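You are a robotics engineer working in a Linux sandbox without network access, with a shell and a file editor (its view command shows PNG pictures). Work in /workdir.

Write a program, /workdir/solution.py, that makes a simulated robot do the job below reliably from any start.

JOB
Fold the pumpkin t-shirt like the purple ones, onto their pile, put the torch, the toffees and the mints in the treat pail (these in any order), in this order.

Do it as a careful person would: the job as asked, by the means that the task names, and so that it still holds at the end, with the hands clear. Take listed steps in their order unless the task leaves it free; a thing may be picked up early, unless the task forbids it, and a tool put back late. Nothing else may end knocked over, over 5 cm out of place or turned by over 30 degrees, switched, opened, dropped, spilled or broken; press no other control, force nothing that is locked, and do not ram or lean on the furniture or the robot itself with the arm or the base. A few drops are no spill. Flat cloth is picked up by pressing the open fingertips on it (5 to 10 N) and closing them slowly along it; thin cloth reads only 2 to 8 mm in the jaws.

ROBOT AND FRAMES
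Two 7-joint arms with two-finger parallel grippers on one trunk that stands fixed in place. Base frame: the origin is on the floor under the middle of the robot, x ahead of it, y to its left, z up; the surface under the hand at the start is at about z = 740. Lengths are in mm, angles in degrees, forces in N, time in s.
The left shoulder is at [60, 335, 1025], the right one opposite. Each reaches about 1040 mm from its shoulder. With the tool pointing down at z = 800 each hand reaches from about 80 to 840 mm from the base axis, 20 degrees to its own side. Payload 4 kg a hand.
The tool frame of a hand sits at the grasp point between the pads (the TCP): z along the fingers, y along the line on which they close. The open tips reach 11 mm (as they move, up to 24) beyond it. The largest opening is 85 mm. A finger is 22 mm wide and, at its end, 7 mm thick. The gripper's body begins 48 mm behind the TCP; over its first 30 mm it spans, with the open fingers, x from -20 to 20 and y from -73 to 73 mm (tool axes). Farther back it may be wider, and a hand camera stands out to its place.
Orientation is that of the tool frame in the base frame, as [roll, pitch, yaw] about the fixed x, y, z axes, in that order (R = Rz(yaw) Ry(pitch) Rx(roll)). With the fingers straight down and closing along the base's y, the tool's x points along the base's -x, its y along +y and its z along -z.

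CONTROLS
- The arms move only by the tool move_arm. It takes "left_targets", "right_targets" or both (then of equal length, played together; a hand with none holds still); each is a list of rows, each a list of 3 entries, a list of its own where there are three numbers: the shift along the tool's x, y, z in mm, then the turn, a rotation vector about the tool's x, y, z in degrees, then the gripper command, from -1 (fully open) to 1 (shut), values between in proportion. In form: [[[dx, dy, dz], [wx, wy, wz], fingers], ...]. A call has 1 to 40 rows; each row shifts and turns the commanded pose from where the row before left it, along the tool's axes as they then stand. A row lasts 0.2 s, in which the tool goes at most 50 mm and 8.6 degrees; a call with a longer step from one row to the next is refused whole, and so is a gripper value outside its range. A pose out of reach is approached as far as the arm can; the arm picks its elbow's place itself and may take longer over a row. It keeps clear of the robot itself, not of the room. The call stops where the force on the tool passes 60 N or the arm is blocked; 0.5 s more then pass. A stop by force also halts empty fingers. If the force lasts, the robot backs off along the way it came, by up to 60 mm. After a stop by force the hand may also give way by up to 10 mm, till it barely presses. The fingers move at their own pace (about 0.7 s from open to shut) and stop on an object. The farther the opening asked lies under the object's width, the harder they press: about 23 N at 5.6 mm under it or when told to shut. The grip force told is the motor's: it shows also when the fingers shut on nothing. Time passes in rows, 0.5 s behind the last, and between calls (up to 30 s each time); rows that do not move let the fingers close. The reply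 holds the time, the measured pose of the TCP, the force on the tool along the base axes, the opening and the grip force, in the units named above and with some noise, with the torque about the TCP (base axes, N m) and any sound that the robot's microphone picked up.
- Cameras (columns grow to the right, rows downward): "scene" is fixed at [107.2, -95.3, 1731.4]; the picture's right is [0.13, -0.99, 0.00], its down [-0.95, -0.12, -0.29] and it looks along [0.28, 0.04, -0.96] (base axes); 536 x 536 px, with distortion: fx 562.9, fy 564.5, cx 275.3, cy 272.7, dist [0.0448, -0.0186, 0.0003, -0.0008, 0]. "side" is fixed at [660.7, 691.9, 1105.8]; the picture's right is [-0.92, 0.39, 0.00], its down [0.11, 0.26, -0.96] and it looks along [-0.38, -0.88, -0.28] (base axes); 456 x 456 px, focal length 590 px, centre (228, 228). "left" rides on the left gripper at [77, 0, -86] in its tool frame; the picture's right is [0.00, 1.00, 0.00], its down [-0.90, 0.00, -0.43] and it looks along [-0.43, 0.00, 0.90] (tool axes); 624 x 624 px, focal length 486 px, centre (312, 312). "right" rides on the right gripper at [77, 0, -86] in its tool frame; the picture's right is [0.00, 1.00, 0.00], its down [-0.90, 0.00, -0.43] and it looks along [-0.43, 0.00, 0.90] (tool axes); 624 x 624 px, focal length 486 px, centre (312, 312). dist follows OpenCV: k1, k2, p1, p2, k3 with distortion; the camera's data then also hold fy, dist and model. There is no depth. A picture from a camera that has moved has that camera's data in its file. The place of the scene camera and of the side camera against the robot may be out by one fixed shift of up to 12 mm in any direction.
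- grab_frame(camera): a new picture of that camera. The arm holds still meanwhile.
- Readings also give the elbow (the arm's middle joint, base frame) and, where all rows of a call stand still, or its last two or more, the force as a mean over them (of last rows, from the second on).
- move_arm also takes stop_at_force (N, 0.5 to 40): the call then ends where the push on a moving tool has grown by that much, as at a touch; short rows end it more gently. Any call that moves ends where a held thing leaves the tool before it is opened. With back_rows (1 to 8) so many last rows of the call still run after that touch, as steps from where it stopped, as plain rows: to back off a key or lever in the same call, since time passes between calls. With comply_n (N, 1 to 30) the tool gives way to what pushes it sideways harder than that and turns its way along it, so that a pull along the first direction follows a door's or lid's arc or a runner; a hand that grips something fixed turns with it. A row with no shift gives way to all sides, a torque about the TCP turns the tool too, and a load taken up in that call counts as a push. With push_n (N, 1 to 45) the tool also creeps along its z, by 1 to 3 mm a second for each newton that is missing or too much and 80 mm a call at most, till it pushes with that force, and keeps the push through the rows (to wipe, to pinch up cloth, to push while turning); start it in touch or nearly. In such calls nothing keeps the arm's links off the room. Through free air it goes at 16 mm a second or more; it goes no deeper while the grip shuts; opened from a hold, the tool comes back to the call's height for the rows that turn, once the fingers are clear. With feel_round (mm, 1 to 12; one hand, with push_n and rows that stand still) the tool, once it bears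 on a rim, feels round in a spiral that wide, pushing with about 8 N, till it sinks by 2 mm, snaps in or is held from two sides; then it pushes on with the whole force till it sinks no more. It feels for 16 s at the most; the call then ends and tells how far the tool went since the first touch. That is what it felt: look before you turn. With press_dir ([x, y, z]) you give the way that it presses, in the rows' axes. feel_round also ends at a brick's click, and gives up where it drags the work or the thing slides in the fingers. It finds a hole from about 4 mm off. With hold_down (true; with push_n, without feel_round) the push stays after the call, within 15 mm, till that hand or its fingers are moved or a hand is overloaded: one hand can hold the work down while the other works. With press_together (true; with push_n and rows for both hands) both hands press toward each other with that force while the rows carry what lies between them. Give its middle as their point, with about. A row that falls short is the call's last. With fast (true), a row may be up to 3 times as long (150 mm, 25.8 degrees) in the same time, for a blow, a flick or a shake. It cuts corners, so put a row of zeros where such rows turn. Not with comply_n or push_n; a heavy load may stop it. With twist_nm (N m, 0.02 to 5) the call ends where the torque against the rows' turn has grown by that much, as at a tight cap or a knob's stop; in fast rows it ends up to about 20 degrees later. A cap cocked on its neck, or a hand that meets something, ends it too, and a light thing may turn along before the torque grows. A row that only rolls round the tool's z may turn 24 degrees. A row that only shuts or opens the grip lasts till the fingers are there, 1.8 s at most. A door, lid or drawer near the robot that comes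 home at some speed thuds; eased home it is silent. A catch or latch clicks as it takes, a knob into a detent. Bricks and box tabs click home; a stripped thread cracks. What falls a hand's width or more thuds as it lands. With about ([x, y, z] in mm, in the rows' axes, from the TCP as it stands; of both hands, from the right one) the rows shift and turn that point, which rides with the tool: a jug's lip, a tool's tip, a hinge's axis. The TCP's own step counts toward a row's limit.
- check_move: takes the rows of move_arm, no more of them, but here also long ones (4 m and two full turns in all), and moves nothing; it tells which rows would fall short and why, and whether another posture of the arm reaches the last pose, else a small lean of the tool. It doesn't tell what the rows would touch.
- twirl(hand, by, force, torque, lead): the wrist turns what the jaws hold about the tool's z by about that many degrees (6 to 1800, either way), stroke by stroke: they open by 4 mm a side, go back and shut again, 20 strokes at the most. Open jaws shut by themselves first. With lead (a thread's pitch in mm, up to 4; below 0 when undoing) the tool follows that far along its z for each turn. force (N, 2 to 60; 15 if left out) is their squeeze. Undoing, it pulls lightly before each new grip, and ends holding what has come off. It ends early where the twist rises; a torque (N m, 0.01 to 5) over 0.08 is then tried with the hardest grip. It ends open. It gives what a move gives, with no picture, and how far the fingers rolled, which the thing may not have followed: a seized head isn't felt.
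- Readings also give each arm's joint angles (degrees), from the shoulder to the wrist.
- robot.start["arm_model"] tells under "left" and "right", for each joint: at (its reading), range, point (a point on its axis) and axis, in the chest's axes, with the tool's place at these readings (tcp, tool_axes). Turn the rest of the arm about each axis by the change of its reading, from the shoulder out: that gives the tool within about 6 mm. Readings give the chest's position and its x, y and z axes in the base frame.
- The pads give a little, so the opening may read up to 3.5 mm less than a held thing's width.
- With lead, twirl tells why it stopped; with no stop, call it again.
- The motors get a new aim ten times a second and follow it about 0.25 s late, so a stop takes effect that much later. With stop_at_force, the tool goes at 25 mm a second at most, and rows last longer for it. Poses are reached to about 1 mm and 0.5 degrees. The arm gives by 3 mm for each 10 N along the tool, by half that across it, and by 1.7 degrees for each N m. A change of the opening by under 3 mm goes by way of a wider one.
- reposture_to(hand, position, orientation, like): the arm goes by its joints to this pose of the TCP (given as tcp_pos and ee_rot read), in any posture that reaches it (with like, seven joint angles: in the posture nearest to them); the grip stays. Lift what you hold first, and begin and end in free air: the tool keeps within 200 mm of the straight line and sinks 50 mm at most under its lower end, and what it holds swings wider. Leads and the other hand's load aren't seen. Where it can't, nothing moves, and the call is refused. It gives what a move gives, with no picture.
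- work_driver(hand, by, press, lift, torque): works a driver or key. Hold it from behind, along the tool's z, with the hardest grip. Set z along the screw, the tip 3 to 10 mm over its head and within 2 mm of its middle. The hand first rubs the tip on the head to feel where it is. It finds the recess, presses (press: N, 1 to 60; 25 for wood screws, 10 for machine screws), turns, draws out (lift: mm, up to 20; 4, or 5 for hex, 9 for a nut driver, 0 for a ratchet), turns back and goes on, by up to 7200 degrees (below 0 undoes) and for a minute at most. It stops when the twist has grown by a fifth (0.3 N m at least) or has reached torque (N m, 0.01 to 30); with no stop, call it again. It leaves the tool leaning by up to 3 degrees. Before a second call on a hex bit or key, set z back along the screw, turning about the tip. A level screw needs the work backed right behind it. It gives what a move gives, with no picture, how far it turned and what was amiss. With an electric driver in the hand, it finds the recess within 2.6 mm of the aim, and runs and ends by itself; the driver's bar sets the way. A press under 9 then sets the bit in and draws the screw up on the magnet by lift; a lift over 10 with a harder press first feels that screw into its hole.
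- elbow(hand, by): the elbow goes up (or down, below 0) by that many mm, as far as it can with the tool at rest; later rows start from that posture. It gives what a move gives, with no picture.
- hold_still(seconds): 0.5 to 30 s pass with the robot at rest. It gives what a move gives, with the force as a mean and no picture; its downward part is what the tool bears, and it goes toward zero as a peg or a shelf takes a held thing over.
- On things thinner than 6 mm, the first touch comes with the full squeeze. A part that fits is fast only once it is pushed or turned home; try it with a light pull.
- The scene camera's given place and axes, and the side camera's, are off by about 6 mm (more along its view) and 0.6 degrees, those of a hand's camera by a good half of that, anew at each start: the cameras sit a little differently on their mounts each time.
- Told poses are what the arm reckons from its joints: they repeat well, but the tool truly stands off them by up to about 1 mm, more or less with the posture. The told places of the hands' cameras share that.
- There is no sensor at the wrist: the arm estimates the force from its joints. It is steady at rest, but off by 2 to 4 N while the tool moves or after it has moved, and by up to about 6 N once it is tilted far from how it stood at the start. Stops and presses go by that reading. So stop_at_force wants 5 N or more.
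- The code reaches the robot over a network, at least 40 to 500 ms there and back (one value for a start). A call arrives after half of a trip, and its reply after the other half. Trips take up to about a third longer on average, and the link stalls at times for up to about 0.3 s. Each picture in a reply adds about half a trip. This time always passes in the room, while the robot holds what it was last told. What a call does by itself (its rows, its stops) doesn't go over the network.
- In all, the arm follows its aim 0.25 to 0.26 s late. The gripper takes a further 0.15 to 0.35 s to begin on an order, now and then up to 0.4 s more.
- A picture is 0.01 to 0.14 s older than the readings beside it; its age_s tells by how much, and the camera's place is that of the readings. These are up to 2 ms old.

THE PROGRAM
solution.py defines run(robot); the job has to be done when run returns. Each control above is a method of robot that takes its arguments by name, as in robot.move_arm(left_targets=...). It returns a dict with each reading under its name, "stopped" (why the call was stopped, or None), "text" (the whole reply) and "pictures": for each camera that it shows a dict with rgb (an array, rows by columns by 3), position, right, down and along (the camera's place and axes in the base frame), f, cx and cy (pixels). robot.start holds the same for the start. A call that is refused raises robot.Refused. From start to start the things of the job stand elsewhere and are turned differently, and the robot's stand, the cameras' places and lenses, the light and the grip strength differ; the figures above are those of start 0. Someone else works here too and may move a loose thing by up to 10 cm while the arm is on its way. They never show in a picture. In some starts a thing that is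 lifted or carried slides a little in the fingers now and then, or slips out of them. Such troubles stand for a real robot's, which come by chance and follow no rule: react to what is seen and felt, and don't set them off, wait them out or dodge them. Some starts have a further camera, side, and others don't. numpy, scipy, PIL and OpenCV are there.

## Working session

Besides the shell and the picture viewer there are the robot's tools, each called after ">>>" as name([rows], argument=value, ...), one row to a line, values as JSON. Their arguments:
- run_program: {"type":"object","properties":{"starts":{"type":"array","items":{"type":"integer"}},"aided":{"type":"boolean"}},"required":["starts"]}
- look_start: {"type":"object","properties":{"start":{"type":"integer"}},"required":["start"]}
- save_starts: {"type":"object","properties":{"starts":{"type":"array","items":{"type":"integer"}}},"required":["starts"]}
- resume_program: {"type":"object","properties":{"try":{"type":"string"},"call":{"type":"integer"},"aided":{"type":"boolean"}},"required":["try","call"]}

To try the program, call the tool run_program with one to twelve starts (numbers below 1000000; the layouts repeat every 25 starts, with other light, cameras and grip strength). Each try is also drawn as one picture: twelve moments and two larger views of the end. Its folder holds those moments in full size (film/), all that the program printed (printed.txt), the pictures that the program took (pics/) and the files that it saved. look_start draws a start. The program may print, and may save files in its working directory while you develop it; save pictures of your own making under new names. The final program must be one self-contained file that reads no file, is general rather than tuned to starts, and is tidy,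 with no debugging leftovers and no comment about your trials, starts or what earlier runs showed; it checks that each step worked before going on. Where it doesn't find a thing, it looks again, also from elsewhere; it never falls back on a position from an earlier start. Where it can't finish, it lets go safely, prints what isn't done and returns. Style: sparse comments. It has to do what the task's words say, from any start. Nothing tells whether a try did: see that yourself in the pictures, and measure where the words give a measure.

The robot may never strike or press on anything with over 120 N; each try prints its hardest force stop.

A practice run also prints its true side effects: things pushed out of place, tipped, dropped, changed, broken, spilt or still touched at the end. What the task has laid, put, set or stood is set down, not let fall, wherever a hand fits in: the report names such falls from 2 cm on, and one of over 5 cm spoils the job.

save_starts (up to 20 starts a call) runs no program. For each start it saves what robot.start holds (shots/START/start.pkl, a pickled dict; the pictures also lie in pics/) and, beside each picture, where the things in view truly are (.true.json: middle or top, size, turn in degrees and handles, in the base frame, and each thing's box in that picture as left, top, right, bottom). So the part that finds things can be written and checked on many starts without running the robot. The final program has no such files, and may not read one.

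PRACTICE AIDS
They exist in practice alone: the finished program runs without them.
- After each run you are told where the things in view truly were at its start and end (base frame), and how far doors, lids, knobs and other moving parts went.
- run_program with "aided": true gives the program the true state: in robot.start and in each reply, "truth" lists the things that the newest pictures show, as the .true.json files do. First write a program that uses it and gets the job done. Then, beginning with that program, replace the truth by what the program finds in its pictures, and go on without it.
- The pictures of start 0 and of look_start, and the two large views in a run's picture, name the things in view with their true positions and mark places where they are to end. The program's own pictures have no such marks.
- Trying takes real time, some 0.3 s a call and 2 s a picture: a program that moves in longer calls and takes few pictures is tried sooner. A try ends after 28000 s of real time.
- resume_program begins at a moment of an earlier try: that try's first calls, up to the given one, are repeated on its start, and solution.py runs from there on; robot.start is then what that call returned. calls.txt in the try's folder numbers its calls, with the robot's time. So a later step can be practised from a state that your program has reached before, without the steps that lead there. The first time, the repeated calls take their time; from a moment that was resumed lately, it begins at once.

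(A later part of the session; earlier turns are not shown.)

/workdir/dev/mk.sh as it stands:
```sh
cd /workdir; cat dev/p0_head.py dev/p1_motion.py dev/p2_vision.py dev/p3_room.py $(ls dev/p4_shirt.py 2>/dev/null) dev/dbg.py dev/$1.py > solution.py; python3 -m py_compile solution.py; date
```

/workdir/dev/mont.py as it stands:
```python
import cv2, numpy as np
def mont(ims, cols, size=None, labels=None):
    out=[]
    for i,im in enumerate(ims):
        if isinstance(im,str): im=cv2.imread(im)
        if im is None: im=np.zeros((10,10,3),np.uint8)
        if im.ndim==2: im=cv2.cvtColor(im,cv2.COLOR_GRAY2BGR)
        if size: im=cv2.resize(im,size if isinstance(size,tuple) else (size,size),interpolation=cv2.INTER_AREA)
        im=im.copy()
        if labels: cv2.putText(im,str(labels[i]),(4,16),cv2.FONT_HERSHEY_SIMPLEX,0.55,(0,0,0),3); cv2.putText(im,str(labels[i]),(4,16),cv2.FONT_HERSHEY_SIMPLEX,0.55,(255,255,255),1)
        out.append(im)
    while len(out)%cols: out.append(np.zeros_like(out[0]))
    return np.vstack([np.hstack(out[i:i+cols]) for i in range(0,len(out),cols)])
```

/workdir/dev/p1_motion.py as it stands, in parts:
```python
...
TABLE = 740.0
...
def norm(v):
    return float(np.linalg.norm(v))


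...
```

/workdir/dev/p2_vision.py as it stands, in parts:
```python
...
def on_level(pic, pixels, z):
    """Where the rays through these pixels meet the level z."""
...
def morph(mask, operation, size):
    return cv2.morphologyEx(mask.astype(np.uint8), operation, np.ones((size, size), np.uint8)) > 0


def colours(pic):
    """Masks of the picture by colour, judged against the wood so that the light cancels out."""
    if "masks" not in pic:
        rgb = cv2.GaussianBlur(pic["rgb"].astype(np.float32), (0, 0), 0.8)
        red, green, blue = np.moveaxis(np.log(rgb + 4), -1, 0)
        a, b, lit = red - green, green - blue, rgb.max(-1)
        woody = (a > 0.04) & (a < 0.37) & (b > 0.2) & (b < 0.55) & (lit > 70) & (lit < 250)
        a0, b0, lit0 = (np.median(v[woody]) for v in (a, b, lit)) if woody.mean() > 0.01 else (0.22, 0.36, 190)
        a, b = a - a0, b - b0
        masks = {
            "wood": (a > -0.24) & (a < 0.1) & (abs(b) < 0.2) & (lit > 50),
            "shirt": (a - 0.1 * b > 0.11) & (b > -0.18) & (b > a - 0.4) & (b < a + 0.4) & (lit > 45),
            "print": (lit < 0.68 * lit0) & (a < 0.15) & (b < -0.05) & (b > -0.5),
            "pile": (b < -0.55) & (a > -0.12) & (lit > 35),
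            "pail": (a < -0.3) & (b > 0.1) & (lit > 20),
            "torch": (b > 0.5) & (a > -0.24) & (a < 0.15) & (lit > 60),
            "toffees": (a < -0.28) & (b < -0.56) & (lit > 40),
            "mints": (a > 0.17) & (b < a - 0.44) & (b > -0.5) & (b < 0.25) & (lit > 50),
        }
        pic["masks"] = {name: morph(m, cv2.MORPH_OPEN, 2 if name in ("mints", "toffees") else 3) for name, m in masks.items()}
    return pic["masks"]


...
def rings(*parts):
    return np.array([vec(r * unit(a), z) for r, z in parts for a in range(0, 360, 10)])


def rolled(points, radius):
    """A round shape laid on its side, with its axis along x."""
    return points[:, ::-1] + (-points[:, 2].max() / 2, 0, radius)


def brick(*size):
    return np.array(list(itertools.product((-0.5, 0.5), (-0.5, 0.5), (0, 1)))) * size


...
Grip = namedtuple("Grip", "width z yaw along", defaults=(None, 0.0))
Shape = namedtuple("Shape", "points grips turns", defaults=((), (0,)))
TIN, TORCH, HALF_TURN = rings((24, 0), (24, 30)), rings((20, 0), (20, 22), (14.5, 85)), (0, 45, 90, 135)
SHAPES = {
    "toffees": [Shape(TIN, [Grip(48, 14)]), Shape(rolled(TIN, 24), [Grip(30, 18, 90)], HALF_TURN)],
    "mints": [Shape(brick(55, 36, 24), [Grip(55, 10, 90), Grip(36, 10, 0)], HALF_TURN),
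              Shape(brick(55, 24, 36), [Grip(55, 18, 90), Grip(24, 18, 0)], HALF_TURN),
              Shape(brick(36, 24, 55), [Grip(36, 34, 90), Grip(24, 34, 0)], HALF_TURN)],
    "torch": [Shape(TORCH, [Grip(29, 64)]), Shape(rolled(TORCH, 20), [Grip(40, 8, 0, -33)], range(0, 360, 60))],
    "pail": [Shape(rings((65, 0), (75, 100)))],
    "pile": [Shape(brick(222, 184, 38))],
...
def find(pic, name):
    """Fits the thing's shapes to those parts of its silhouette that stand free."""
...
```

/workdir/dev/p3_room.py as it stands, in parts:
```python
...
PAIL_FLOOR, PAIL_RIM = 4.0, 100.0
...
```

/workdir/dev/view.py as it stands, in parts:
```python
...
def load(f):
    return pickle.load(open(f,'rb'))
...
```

View /workdir/viz/m.png

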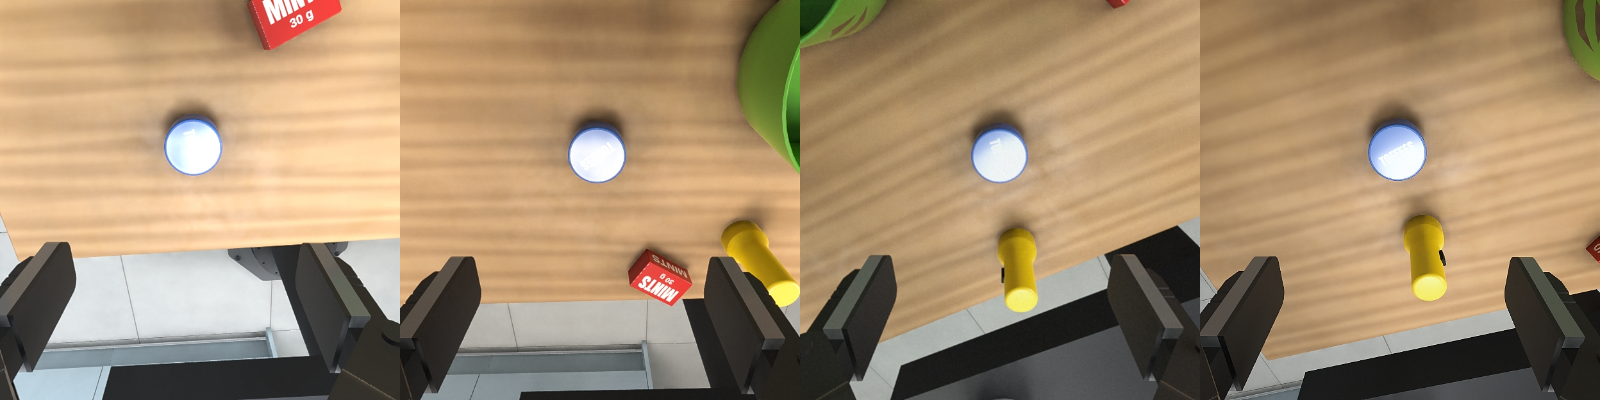

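```bash
cd /workdir/runs; for k in 831; do echo == $k; grep -v "travel<\|settle<\| pic \|rise<" 016_start$k/log.txt | cut -c1-200 | sed -n '14,52p'; done; echo; grep -v "travel<\|settle<\| pic \|rise<" 016_start830/log.txt | cut -c1-200 | sed -n '3,48p'; grep -h "left the tool" 016*/log.txt | cut -c1-120
```

```text
== 831
#28 [65.6 101s] take<put_in_pail l:[543,381,744] y20 l[15,6] F[0.0,-0.7,2.1] g76.0 j[-2,39,2,116,23,10,-40] 
#29 [68.0 104s] take<put_in_pail l:[541,380,751] y20 l[15,6] F[-0.1,0.1,-1.0] g47.6 j[-2,38,1,116,23,11,-39] 
#30 [70.2 109s] bring<put_in_pail l:[563,391,889] y20 l[15,6] F[0.8,0.4,-0.2] g47.2 j[-13,25,-12,104,17,37,-30] 
#31 [72.5 113s] bring<pail_below<put_in_pail l:[733,475,918] y69 l[6,15] F[-2.3,0.1,-1.4] g47.2 j[-3,52,6,47,10,74,-65] 
   find pail [725.7 467.1] -2 0 0
#33 [74.9 118s] bring<pail_below<put_in_pail l:[733,475,1037] y69 l[8,16] F[-0.7,-0.4,-1.5] g47.2 j[-4,49,6,31,10,90,-61] 
   find pail [720.6 448.8] -2 0 2
#35 [78.1 126s] bring<put_in_pail l:[733,479,800] y69 l[6,15] F[-0.1,-0.2,0.3] g47.2 j[-3,58,6,57,12,59,-69] 
#36 [81.1 131s] set_down<put_in_pail SHORT l:[733,480,760] y69 l[6,15] F[-1.3,0.7,2.1] g47.2 j[-3,61,6,58,11,54,-70] !! stopped in row 1 (left hand): the force on the tool changed by as much as was as
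#37 [83.9 137s] let_go<set_down<put_in_pail l:[730,472,789] y69 l[6,15] F[0.6,0.3,-1.1] g58.0 j[-2,58,6,58,11,57,-70] 
   find pail [717.7 449.7] 2 0 2
   find mints [471.6 511.2] -9 0 2
   find mints [472.1 512.6] 172 0 2
#46 [103.6 163s] take<put_in_pail l:[471,508,767] y-99 l[-2,-16] F[-1.2,-0.5,-1.0] g84.8 j[-68,69,-72,93,52,70,86] 
#47 [105.8 166s] take<put_in_pail l:[471,509,739] y-99 l[-2,-16] F[-0.3,1.6,0.0] g84.8 j[-67,72,-70,93,55,67,85] 
#48 [108.2 169s] take<put_in_pail l:[472,511,748] y-98 l[-2,-16] F[-0.8,0.1,-2.6] g55.2 j[-67,71,-70,93,54,68,86] 
#49 [110.7 174s] bring<put_in_pail l:[555,485,887] y-98 l[-2,-16] F[-2.0,0.5,-1.9] g55.2 j[-56,63,-76,72,44,86,88] 
#50 [113.0 177s] bring<pail_below<put_in_pail l:[737,429,914] y-50 l[10,-12] F[-1.2,0.5,-1.7] g55.2 j[-33,63,-63,46,42,80,44] 
   find pail [733.9 430.1] 0 0 0
#52 [115.3 182s] bring<pail_below<put_in_pail l:[736,428,1034] y-50 l[13,-12] F[-0.2,-0.6,-1.2] g55.2 j[-28,57,-63,30,39,93,48] 
   find pail [732.9 429.7] 0 0 0
#54 [119.5 191s] bring<put_in_pail l:[472,512,762] y-98 l[-2,-16] F[-0.7,0.1,0.7] g55.2 j[-68,70,-72,92,53,70,86] 
#55 [121.1 194s] set_down<put_in_pail l:[472,512,748] y-98 l[-2,-16] F[-1.1,1.2,0.7] g55.2 j[-68,71,-71,93,54,69,86] 
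#56 [124.1 197s] let_go<set_down<put_in_pail l:[473,521,778] y-98 l[-2,-16] F[-0.9,-0.1,-1.2] g83.6 j[-68,69,-72,91,52,72,88] 
   find pail [717.7 449.3] 3 0 2
   find mints [471.2 515.3] 171 0 2
   find mints [471.8 516.6] -9 0 2
#64 [142.8 219s] take<put_in_pail l:[471,514,768] y-99 l[-2,-16] F[0.1,0.1,-1.5] g83.6 j[-68,70,-72,92,53,71,86] 
#65 [144.8 222s] take<put_in_pail l:[471,513,739] y-99 l[-2,-16] F[-0.9,1.0,0.5] g83.6 j[-68,72,-70,93,55,68,86] 
#66 [147.4 225s] take<put_in_pail l:[472,516,748] y-99 l[-2,-16] F[0.5,-0.1,-2.2] g55.2 j[-68,71,-70,92,54,69,86] 
#67 [149.8 229s] bring<put_in_pail l:[557,488,887] y-99 l[-2,-16] F[-1.3,-0.1,-2.0] g55.2 j[-56,63,-76,71,45,86,88] 
#68 [152.9 233s] bring<pail_below<put_in_pail l:[737,430,915] y-50 l[11,-12] F[-1.8,1.1,-2.2] g54.7 j[-33,63,-63,46,42,80,44] 
   find pail [734.  429.3] 0 0 0
#70 [156.0 243s] bring<pail_below<put_in_pail l:[738,429,1033] y-50 l[13,-12] F[-2.1,1.7,-1.0] g54.7 j[-28,57,-64,31,41,93,48] 
   find pail [727.2 425.7] 5 0 0
#72 [161.3 251s] bring<put_in_pail l:[471,517,763] y-99 l[-2,-16] F[-1.3,0.0,-2.6] g54.7 j[-68,70,-72,92,53,71,87] 
#73 [162.8 254s] set_down<put_in_pail l:[471,517,749] y-99 l[-2,-16] F[-1.6,0.7,-0.6] g54.7 j[-68,71,-70,92,54,69,87] 
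#74 [166.1 257s] let_go<set_down<put_in_pail l:[473,525,777] y-99 l[-2,-16] F[-1.7,0.7,1.3] g83.6 j[-68,69,-73,90,52,73,88] 
   find pail [717.9 449.5] 2 0 2

   find toffees [542.2  80.3] -3 0 2
   find toffees [542.3  82.4] -11 0 2
#14 [35.8 60s] take<shift_treat<make_room l:[541,80,776] y-28 l[0,0] F[0.1,0.5,-0.7] g76.5 j[14,49,-24,84,22,52,-16] 
#15 [37.6 63s] take<shift_treat<make_room l:[541,79,745] y-28 l[0,0] F[0.4,-0.7,0.6] g76.5 j[15,52,-22,85,23,48,-17] 
#16 [39.8 67s] take<shift_treat<make_room l:[541,79,752] y-28 l[0,0] F[-0.6,0.2,-2.9] g47.7 j[15,51,-23,85,23,49,-17] 
#17 [41.4 71s] bring<shift_treat<make_room l:[525,165,766] y-35 l[0,0] F[-0.3,-0.5,-0.5] g47.7 j[3,46,-26,95,26,46,-6] 
#18 [42.6 74s] set_down<shift_treat<make_room l:[524,165,753] y-35 l[0,0] F[0.5,-0.1,-1.4] g47.7 j[4,47,-25,95,27,44,-7] 
#19 [44.5 76s] let_go<set_down<shift_treat l:[524,165,783] y-35 l[0,0] F[0.8,0.4,-1.1] g57.6 j[3,44,-27,94,25,47,-5] 
   find mints [ 504.3 -147.6] -30 0 2
   find mints [ 503.  -146.9] -30 0 2
#25 [53.1 90s] take<shift_treat<make_room l:[500,-153,769] y-120 l[-12,-21] F[0.3,0.5,-0.5] g84.8 j[14,72,-58,62,35,60,64] 
#26 [54.9 93s] take<shift_treat<make_room l:[500,-153,740] y-120 l[-12,-21] F[-0.6,-0.2,0.0] g84.8 j[14,74,-57,63,36,57,64] 
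#27 [57.0 96s] take<shift_treat<make_room l:[502,-150,748] y-120 l[-12,-21] F[-1.8,0.3,-1.4] g54.7 j[14,73,-57,62,35,58,65] 
#28 [61.7 104s] bring<shift_treat<make_room l:[840,219,763] y-53 l[15,-19] F[-0.2,-0.2,-0.2] g54.7 j[-11,77,-47,36,30,60,44] 
#29 [62.9 107s] set_down<shift_treat<make_room l:[839,218,747] y-53 l[15,-19] F[0.4,-0.7,-1.3] g54.7 j[-11,78,-47,36,30,58,45] 
#30 [65.9 110s] let_go<set_down<shift_treat l:[831,228,774] y-53 l[14,-19] F[-0.3,-0.1,-2.5] g65.6 j[-12,75,-47,38,29,60,44] 
   find torch [ 488.9 -287.1] -4 0 2
   find torch [ 492.4 -285.3] 1 0 2
#38 [82.7 134s] take<shift_treat<make_room r:[490,-286,834] y7 l[12,1] F[0.4,-1.2,0.5] g57.3 j[-25,31,-43,117,42,33,-38] 
#39 [84.8 136s] take<shift_treat<make_room r:[490,-286,799] y7 l[12,1] F[-0.1,-0.4,0.2] g57.3 j[-21,34,-37,119,48,28,-45] 
#40 [87.6 140s] take<shift_treat<make_room r:[489,-286,803] y7 l[12,1] F[1.5,0.5,-1.4] g27.5 j[-21,34,-38,119,48,28,-44] 
#41 [91.9 148s] bring<shift_treat<make_room r:[464,238,816] y10 l[12,2] F[1.3,-0.2,-0.5] g27.5 j[46,62,-36,52,45,69,-69] 
#42 [93.1 150s] set_down<shift_treat<make_room r:[464,237,802] y10 l[12,2] F[0.9,1.0,-0.9] g27.5 j[46,63,-36,53,45,67,-70] 
#43 [94.9 154s] let_go<set_down<shift_treat r:[458,236,831] y10 l[12,2] F[0.6,0.2,-1.2] g39.0 j[46,60,-36,53,44,70,-69] 
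   find pail [ 695.3 -153.6] 0 0 2
   find pail [ 695.1 -153.9] 0 0 2
   find pail [ 695.1 -153.2] -2 0 2
#52 [111.8 176s] shift_pail<make_room l:[687,-83,858] y4 l[10,-5] F[0.0,0.2,0.0] g40.0 j[26,66,-36,33,36,76,-49] 
#53 [114.3 178s] shift_pail<make_room l:[688,-82,813] y4 l[10,-5] F[0.0,-0.8,0.0] g40.0 j[25,68,-34,38,36,70,-51] 
#54 [117.5 184s] shift_pail<make_room l:[688,-82,814] y4 l[10,-5] F[0.6,0.9,2.2] g3.5 j[25,67,-35,38,36,69,-51] 
#55 [122.0 193s] shift_pail<make_room l:[683,289,814] y4 l[10,-5] F[-0.3,0.1,1.7] g3.5 j[-19,53,-40,77,35,51,-30] 
#56 [124.2 196s] let_go<shift_pail<make_room l:[676,291,842] y4 l[10,-5] F[1.1,0.2,-1.6] g40.0 j[-20,50,-42,77,35,54,-30] 
   find pail [683.  218.9] 2 0 2
   find pail [683.1 219.3] 2 0 2
   find pail [682.6 219.8] -2 0 2
#66 [137.2 215s] shift_pail l:[677,291,857] y4 l[10,-5] F[0.6,-0.6,-1.4] g40.0 j[-20,49,-42,76,33,56,-28] 
#67 [140.4 218s] shift_pail l:[676,291,812] y4 l[10,-5] F[0.3,-1.6,-1.7] g40.0 j[-20,52,-40,79,36,50,-31] 
#68 [142.8 222s] shift_pail l:[676,291,813] y4 l[10,-5] F[0.4,-1.1,0.5] g2.9 j[-20,52,-41,79,36,50,-31] 
#69 [147.3 230s] shift_pail l:[687,-81,815] y4 l[10,-5] F[0.3,0.5,1.6] g2.9 j[25,67,-33,38,34,69,-50] 
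#70 [150.3 233s] let_go<shift_pail l:[680,-78,842] y4 l[10,-5] F[1.6,1.5,-1.7] g40.0 j[25,65,-35,38,36,72,-51] 
   find pail [ 691.6 -150.1] -1 0 2
   find toffees [524.5 163.5] 1 0 2
   find toffees [523.7 163.6] -2 0 2
#81 [170.4 261s] take<put_in_pail r:[525,166,774] y62 l[7,14] F[1.1,-0.3,-0.9] g76.5 j[25,61,-42,71,44,48,-10] 
#82 [172.2 263s] take<put_in_pail r:[525,166,744] y62 l[7,14] F[1.1,-0.6,-0.2] g76.5 j[26,63,-40,72,45,44,-10] 
#83 [174.4 265s] take<put_in_pail r:[524,165,751] y62 l[7,14] F[1.0,-0.4,-1.8] g47.7 j[25,62,-40,73,45,44,-11] 
#18 [33.1 56s] bring<shift_treat<make_room SHORT l:[417,422,771] y-17 l[0,0] F[1.6,-0.1,-0.6] g0.0 j[-43,39,-40,119,41,3
#41 [74.7 126s] bring<shift_treat<make_room SHORT l:[497,369,854] y-7 l[0,0] F[-0.3,0.6,-0.9] g0.0 j[-29,34,-36,101,24,5
#119 [237.8 370s] bring<put_in_pail SHORT r:[555,-60,885] y-53 l[10,-13] F[0.2,0.8,0.4] g0.0 j[-114,-57,-110,74,-39,74,-
```

```bash
cd /workdir/runs; grep -n "" 016_start830/log.txt | cut -c1-190 | sed -n '/#9[0-9] /,/#125 /p' | grep -v " pic " | head -48; grep "#3[0-9] \|#4[0-6] " 016_start826/log.txt | grep -v " pic " | cut -c1-170
```

```text
109:#90 [185.6 287s] set_down<put_in_pail r:[697,-116,754] y77 l[3,16] F[1.1,0.1,-0.6] g47.7 j[-8,70,-53,61,41,59,43] 
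110:#91 [187.4 289s] let_go<set_down<put_in_pail r:[696,-124,784] y77 l[4,16] F[1.3,-0.2,0.0] g57.9 j[-10,67,-54,61,39,61,44] 
111:#92 [188.7 291s] rise<let_go<set_down r:[696,-124,909] y77 l[4,16] F[1.1,-0.5,-0.3] g57.9 j[-8,60,-57,52,35,75,45] 
112:#93 [191.1 294s] travel<locate<in_pail r:[612,-172,986] y17 l[24,7] F[1.0,-0.6,-1.3] g85.1 j[-14,26,-44,93,30,44,-23] 
114:   find pail [ 690.3 -148. ] -1 0 2
115:#95 [194.6 298s] travel<use<locate r:[448,-640,1165] y0 l[28,0] F[0.3,0.0,1.1] g85.1 j[-92,16,-54,75,-6,74,42] 
116:#96 [198.6 302s] travel<locate<put_in_pail l:[768,232,908] y-8 l[25,-4] F[-0.4,-0.2,-2.1] g85.1 j[-14,50,-46,70,47,50,-29] 
118:   find mints [836.3 222.1] 38 0 2
119:#98 [200.6 305s] rise<locate<shift_treat l:[768,230,909] y-8 l[25,-4] F[0.3,0.7,-1.2] g85.1 j[-14,50,-46,70,47,50,-29] 
120:#99 [201.5 306s] travel<locate<shift_treat l:[764,232,907] y-8 l[25,-4] F[0.1,-0.6,-0.9] g85.1 j[-14,50,-46,71,47,50,-29] 
122:   find mints [836.5 221.9] 38 0 2
123:#101 [204.1 310s] travel<still_there<take l:[834,221,909] y-52 l[17,-20] F[-1.0,-1.6,-1.7] g85.1 j[-13,69,-64,33,43,72,37] 
125:   find mints [835.4 221.9] 36 0 2
126:#103 [205.8 314s] take<shift_treat<put_in_pail l:[836,216,766] y-52 l[14,-19] F[-0.1,0.4,-0.8] g85.1 j[-13,79,-61,37,45,63,38] 
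127:#104 [207.6 315s] take<shift_treat<put_in_pail l:[835,217,737] y-52 l[14,-19] F[-0.4,-0.5,-1.2] g85.1 j[-13,81,-60,37,46,60,38] 
128:#105 [209.7 318s] take<shift_treat<put_in_pail l:[834,220,745] y-52 l[14,-19] F[0.1,-0.7,-2.4] g54.7 j[-13,81,-60,38,45,61,38] 
129:#106 [213.1 327s] bring<shift_treat<put_in_pail l:[494,-21,763] y-54 l[14,-19] F[1.3,0.4,-2.4] g54.7 j[13,46,-32,109,64,15,-38] 
130:#107 [214.3 330s] set_down<shift_treat<put_in_pail l:[495,-20,748] y-54 l[14,-19] F[-1.0,0.6,-0.9] g54.7 j[16,47,-27,109,66,11,-40] 
131:#108 [216.4 335s] let_go<set_down<shift_treat l:[488,-11,776] y-54 l[14,-19] F[0.9,-0.7,-1.8] g65.6 j[11,44,-34,111,63,15,-37] 
132:#109 [217.6 337s] rise<let_go<set_down l:[488,-10,910] y-54 l[14,-20] F[0.9,-0.5,-2.0] g65.6 j[-4,37,-58,103,45,38,-19] 
133:#110 [219.0 339s] travel<locate<put_in_pail l:[441,25,908] y-39 l[20,-16] F[0.5,-0.7,-1.7] g85.1 j[2,24,-49,116,46,28,-42] 
135:   find mints [493.4 -18.8] 37 0 2
136:#112 [220.3 343s] rise<use<put_in_pail l:[441,24,911] y-39 l[20,-16] F[0.0,-0.6,-2.0] g85.1 j[1,24,-49,116,46,28,-42] 
137:#113 [224.3 349s] travel<use<put_in_pail l:[443,641,1165] y-0 l[28,-1] F[0.4,-2.3,-2.8] g85.1 j[-102,38,-99,75,32,80,14] 
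138:#114 [228.8 355s] travel<still_there<take r:[494,-18,910] y-53 l[10,-13] F[0.5,0.3,-1.9] g85.1 j[-104,-54,-108,76,-37,76,-63] 
140:   find mints [493.2 -17.7] 36 0 2
141:#116 [231.4 359s] take<put_in_pail r:[496,-21,767] y-53 l[10,-13] F[0.3,-0.1,0.0] g85.1 j[-105,-65,-115,85,-46,61,-59] 
142:#117 [233.2 361s] take<put_in_pail r:[495,-20,737] y-53 l[10,-13] F[0.7,-0.1,0.4] g85.1 j[-106,-67,-116,85,-48,59,-59] 
143:#118 [235.4 365s] take<put_in_pail r:[494,-18,746] y-53 l[10,-13] F[0.6,1.1,-0.2] g55.0 j[-105,-67,-116,85,-48,60,-59] 
144:#119 [237.8 370s] bring<put_in_pail SHORT r:[555,-60,885] y-53 l[10,-13] F[0.2,0.8,0.4] g0.0 j[-114,-57,-110,74,-39,74,-57] !! stopped in row 6 (right hand): the held thing left the tool
145:#120 [240.6 374s] let_go<bring<put_in_pail r:[550,-54,914] y-53 l[10,-13] F[1.7,1.0,-1.1] g84.8 j[-113,-55,-109,71,-38,77,-58] 
146:#121 [245.7 382s] settle<travel<locate<in_pail r:[611,-171,988] y16 l[24,7] F[1.3,0.1,0.7] g84.8 j[-18,29,-51,93,36,47,-28] 
147:#122 [246.5 384s] travel<locate<in_pail r:[612,-171,988] y16 l[25,7] F[1.3,0.4,0.0] g84.8 j[-18,28,-51,94,36,46,-29] 
149:   find pail [ 690.3 -148. ] -1 0 2
150:#124 [250.2 391s] travel<use<locate r:[446,-640,1166] y0 l[29,0] F[1.5,0.8,0.6] g84.8 j[-102,24,-76,75,8,73,32] 
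151:#125 [254.9 398s] travel<locate<put_in_pail l:[507,-26,908] y-39 l[20,-16] F[-0.1,-0.7,-1.3] g85.1 j[5,35,-50,102,51,37,-42] 
#30 [56.3 99s] set_down<shift_treat<make_room l:[433,392,749] y-6 l[0,0] F[-0.3,0.1,0.7] g54.9 j[-30,40,-30,119,39,31,-22] 
#31 [58.5 102s] let_go<set_down<shift_treat l:[433,393,780] y-6 l[0,0] F[0.2,0.2,0.3] g65.7 j[-33,36,-34,118,35,36,-18] 
#32 [59.8 104s] rise<let_go<set_down l:[432,392,911] y-6 l[0,0] F[-0.3,0.4,-0.4] g65.7 j[-44,23,-46,108,20,57,-6] 
#33 [61.4 106s] travel<locate<shift_treat l:[364,290,911] y-8 l[19,-2] F[-0.4,0.6,0.5] g85.2 j[-55,-6,-56,137,-14,27,18] 
#35 [65.2 112s] settle<travel<still_there<take l:[416,284,914] y-8 l[0,0] F[-1.0,1.2,0.0] g85.2 j[-26,20,-43,110,16,56,-16] 
#36 [66.0 113s] travel<still_there<take l:[416,284,914] y-8 l[0,0] F[-0.8,0.9,0.1] g85.2 j[-26,20,-43,111,16,56,-16] 
#38 [68.1 117s] take<shift_treat<make_room l:[416,285,835] y-8 l[0,0] F[-0.9,0.4,0.5] g57.2 j[-20,28,-37,118,24,42,-24] 
#39 [70.1 120s] take<shift_treat<make_room l:[416,284,800] y-8 l[0,0] F[-0.1,1.2,0.5] g57.2 j[-17,32,-33,120,28,36,-27] 
#40 [72.7 123s] take<shift_treat<make_room l:[416,285,804] y-8 l[0,0] F[-0.5,0.3,-1.0] g27.6 j[-18,31,-33,120,28,37,-27] 
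#41 [74.7 126s] bring<shift_treat<make_room SHORT l:[497,369,854] y-7 l[0,0] F[-0.3,0.6,-0.9] g0.0 j[-29,34,-36,101,24,53,-10] !! stopped in row 7 (left hand): the held t
#42 [77.5 130s] let_go<bring<shift_treat l:[497,367,885] y-7 l[0,0] F[-0.1,-0.1,-0.9] g84.8 j[-30,31,-37,99,22,57,-8] 
#43 [78.4 131s] rise<let_go<bring l:[497,367,911] y-7 l[0,0] F[-0.8,0.2,-0.1] g84.8 j[-31,29,-38,96,20,61,-7] 
#44 [80.0 133s] travel<locate<shift_treat l:[366,291,911] y-8 l[20,-2] F[0.8,2.6,-0.2] g84.8 j[-45,-4,-48,137,-11,27,14] 
#46 [83.4 140s] settle<travel<still_there<take l:[418,286,914] y-8 l[0,0] F[-1.1,0.2,0.3] g84.8 j[-26,20,-42,110,16,56,-16] 
```

```bash
cd /workdir/dev; python3 - <<'EOF'
s=open('p2_vision.py').read()
s=s.replace('''        pic["masks"] = {name: morph(m, cv2.MORPH_OPEN, 2 if name in ("mints", "toffees") else 3) for name, m in masks.items()}
''','''        masks = {name: morph(m, cv2.MORPH_OPEN, 2 if name in ("mints", "toffees") else 3) for name, m in masks.items()}
        glare, _ = ndimage.label((b < -0.2) & (lit > 0.85 * lit0))
        small = np.bincount(glare.ravel()) < 12000
        for name in ("mints", "toffees"):
            touching = np.bincount(glare[morph(masks[name], cv2.MORPH_DILATE, 3)], minlength=len(small)) > 5
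            masks[name] |= (small & touching)[glare]
        pic["masks"] = masks
''')
s=s.replace('''    "toffees": [Shape(TIN, [Grip(48, 14)]), Shape(rolled(TIN, 24), [Grip(30, 18, 90)], HALF_TURN)],
    "mints": [Shape(brick(55, 36, 24), [Grip(55, 10, 90), Grip(36, 10, 0)], HALF_TURN),
              Shape(brick(55, 24, 36), [Grip(55, 18, 90), Grip(24, 18, 0)], HALF_TURN),
              Shape(brick(36, 24, 55), [Grip(36, 34, 90), Grip(24, 34, 0)], HALF_TURN)],''','''    "toffees": [Shape(TIN, [Grip(48, 9)]), Shape(rolled(TIN, 24), [Grip(30, 18, 90)], HALF_TURN)],
    "mints": [Shape(brick(55, 36, 24), [Grip(36, 7, 0), Grip(55, 7, 90)], HALF_TURN),
              Shape(brick(55, 24, 36), [Grip(24, 12, 0), Grip(55, 12, 90)], HALF_TURN),
              Shape(brick(36, 24, 55), [Grip(24, 30, 0), Grip(36, 30, 90)], HALF_TURN)],''')
s=s.replace('''    "pail": [Shape(rings((65, 0), (75, 100)))],''','''    "pail": [Shape(rings((65, 0), (PAIL_RADIUS, PAIL_RIM)))],''')
s=s.replace('''TIN, TORCH, HALF_TURN =''','''PAIL_FLOOR, PAIL_RIM, PAIL_RADIUS = 4.0, 100.0, 75.0
TIN, TORCH, HALF_TURN =''')
s=s.rstrip()+'''


def rim_in(pic, guess):
    """The middle of the pail from the part of its rim that a camera right over it sees."""
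    masks = colours(pic)
    green = morph(masks["pail"], cv2.MORPH_CLOSE, 7)
    v, u = np.nonzero(green & ~morph(green, cv2.MORPH_ERODE, 3) & morph(masks["wood"], cv2.MORPH_DILATE, 11))
    if len(u) < 200:
        return None
    edge = on_level(pic, np.c_[u, v], TABLE + PAIL_RIM - 1)
    fit = optimize.least_squares(lambda c: np.linalg.norm(edge - c, axis=1) - PAIL_RADIUS, guess, loss="cauchy", f_scale=2.0)
    on_rim = edge[abs(fit.fun) < 2.5] - fit.x
    return fit.x if len(on_rim) > 0.5 * len(edge) and norm(on_rim.mean(0)) < 0.93 * PAIL_RADIUS else None

'''
open('p2_vision.py','w').write(s)
EOF
cat > t_rim.py <<'EOF'
import sys,os,glob,pickle,json,time; os.chdir('/tmp'); sys.path.insert(0,'/workdir/dev')
exec(''.join(open(f'/workdir/dev/{n}.py').read() for n in ('p0_head','p1_motion','p2_vision')))
np.set_printoptions(suppress=True, linewidth=200, precision=1)
from mont import mont
ims=[]
for r in sorted(glob.glob('/workdir/runs/016_*')):
    last=None
    for f in sorted(glob.glob(r+'/v*pkl')):
        d=pickle.load(open(f,'rb')); p=d['pic']; p.pop('masks',None)
        if d['who'].startswith('locate'):
            t=find(p,'pail')
            if t and t.trust: last=t.place
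        if d['who'].startswith('pail_below'):
            c=rim_in(p,last+(15,-10)); print(f[-25:],last,c,p['position'])
            if len(ims)<8: ims.append(p['rgb'][...,::-1])
        if d['who'].startswith('still') and f.endswith('v007_left.pkl'): print(f[-25:],find(p,'toffees')[:2],find(p,'toffees').trust)
cv2.imwrite('/workdir/viz/m.png',mont(ims,4,300))
EOF
python3 t_rim.py; python3 t_find.py 2>&1 | tail -22
```

```text
16_start825/v007_left.pkl (array([496.5, 200.9]), np.float64(-2.3985440018318847)) 2
16_start826/v007_left.pkl (array([421.7,  -3.1]), np.float64(-2.233490098047641)) 2
16_start826/v024_left.pkl [705.3 128.8] [705.6 128.4] [ 758.8  180.6 1045.7]
16_start826/v025_left.pkl [705.3 128.8] [704.9 128.7] [ 748.8  182.4 1165.2]
16_start826/v029_left.pkl [705.3 128.4] [704.8 128.5] [ 757.9  181.3 1045.2]
16_start826/v030_left.pkl [705.3 128.4] [705.5 128.8] [ 747.4  183.1 1166.9]
16_start826/v034_left.pkl [705.6 129.2] [704.6 128.3] [ 757.9  179.5 1043.4]
16_start826/v035_left.pkl [705.6 129.2] [705.5 129. ] [ 747.9  183.6 1165.6]
16_start826/v042_left.pkl [705.2 128.7] [704.6 128.8] [ 758.4  179.  1044. ]
16_start826/v043_left.pkl [705.2 128.7] [705.2 128.9] [ 748.1  181.  1165.6]
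16_start827/v007_left.pkl (array([542., 298.]), np.float64(1.5667944758378918)) 2
807 v04_left.pkl pail 2 [ 1. -7.] 0
807 v09_left.pkl mints 2 [-8.  1.] 0
807 v11_right.pkl pile 0 [-10.  72.] 0
809 v02_right.pkl pile no truth [ 600. -585.] 2
809 v03_scene.pkl pile no truth [ 599. -575.] 1
809 v05_right.pkl pile no truth [ 601. -583.] 2
0.20250205943981806
toffees 0 2 [-2.6 -5.1] [4.4 4.2]
toffees 1 12 [-5.6  4.4] [8.4 6. ]
toffees 2 35 [-0.2 -0.9] [1.6 2.4]
mints 0 3 [-2.5  7.7] [ 3.7 13.7]
mints 1 12 [-3.6  2.6] [8.9 4.9]
mints 2 37 [-0.2 -0.6] [1.9 2.1]
torch 0 8 [7.6 3. ] [9.4 7.2]
torch 1 10 [-3.4  2.1] [7.  5.1]
torch 2 32 [1.  0.8] [1.6 2. ]
pail 0 14 [-16.6  11.6] [29.5 28. ]
pail 1 11 [-0.2  3.2] [9.2 4.5]
pail 2 18 [ 2.1 -1. ] [2.2 3.3]
pile 0 3 [ 4.5 58.2] [21.6 12.1]
pile 1 3 [ 3.6 -9.4] [ 2.5 14.3]
pile 2 19 [-2.5  0.4] [1.5 2.6]Traceback (most recent call last):
  File "/workdir/dev/t_rim.py", line 16, in <module>
    if d['who'].startswith('still') and f.endswith('v007_left.pkl'): print(f[-25:],find(p,'toffees')[:2],find(p,'toffees').trust)
                                                                                   ~~~~~~~~~~~~~~~~~^^^^
TypeError: 'NoneType' object is not subscriptable
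```

```bash
cd /workdir/dev; sed -i "s/print(f\[-25:\],find(p,'toffees')\[:2\],find(p,'toffees').trust)/t=find(p,'toffees'); print(f[-25:],t and (t.place,t.trust))/; s/if d\['who'\].startswith('still') and f.endswith('v007_left.pkl'): t=/if d['who'].startswith('still') and f.endswith('v007_left.pkl'):  t=/" t_rim.py; python3 t_rim.py | tail -32
```

```text
16_start825/v007_left.pkl (array([496.5, 200.9]), np.int64(2))
16_start826/v007_left.pkl (array([421.7,  -3.1]), np.int64(2))
16_start826/v024_left.pkl [705.3 128.8] [705.6 128.4] [ 758.8  180.6 1045.7]
16_start826/v025_left.pkl [705.3 128.8] [704.9 128.7] [ 748.8  182.4 1165.2]
16_start826/v029_left.pkl [705.3 128.4] [704.8 128.5] [ 757.9  181.3 1045.2]
16_start826/v030_left.pkl [705.3 128.4] [705.5 128.8] [ 747.4  183.1 1166.9]
16_start826/v034_left.pkl [705.6 129.2] [704.6 128.3] [ 757.9  179.5 1043.4]
16_start826/v035_left.pkl [705.6 129.2] [705.5 129. ] [ 747.9  183.6 1165.6]
16_start826/v042_left.pkl [705.2 128.7] [704.6 128.8] [ 758.4  179.  1044. ]
16_start826/v043_left.pkl [705.2 128.7] [705.2 128.9] [ 748.1  181.  1165.6]
16_start827/v007_left.pkl (array([542., 298.]), np.int64(2))
16_start828/v007_left.pkl None
16_start828/v023_left.pkl [706.6 421.7] [706.1 422.3] [ 735.9  492.9 1039.7]
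16_start828/v024_left.pkl [706.6 421.7] [706.4 422.6] [ 736.8  492.7 1159.1]
16_start829/v007_left.pkl (array([606.1, 313.2]), np.int64(2))
16_start830/v007_left.pkl (array([540.7,  80.7]), np.int64(2))
6_start830/v022_right.pkl [ 691.6 -150.1] [ 690.1 -149.8] [ 713.3  -79.5 1043.9]
6_start830/v023_right.pkl [ 691.6 -150.1] [ 690.2 -149.8] [ 708.5  -81.6 1165.2]
6_start830/v033_right.pkl [ 690.3 -148. ] [ 690.8 -148.3] [ 738.4 -200.2 1042.8]
6_start830/v034_right.pkl [ 690.3 -148. ] [ 691.  -147.7] [ 738.2 -199.7 1162.6]
6_start830/v038_right.pkl [ 690.4 -147.9] [ 690.6 -148.3] [ 738.2 -199.9 1043.4]
6_start830/v039_right.pkl [ 690.4 -147.9] [ 691.3 -147.7] [ 737.5 -199.5 1163.1]
6_start830/v043_right.pkl [ 690.1 -147.9] [ 690.5 -148. ] [ 737.6 -199.  1043.2]
6_start830/v044_right.pkl [ 690.1 -147.9] [ 691.1 -148.1] [ 736.5 -198.9 1163.5]
16_start831/v007_left.pkl (array([516.6, 296.8]), np.int64(2))Traceback (most recent call last):
  File "/workdir/dev/t_rim.py", line 14, in <module>
    c=rim_in(p,last+(15,-10)); print(f[-25:],last,c,p['position'])
               ~~~~^~~~~~~~~
TypeError: unsupported operand type(s) for +: 'NoneType' and 'tuple'
```

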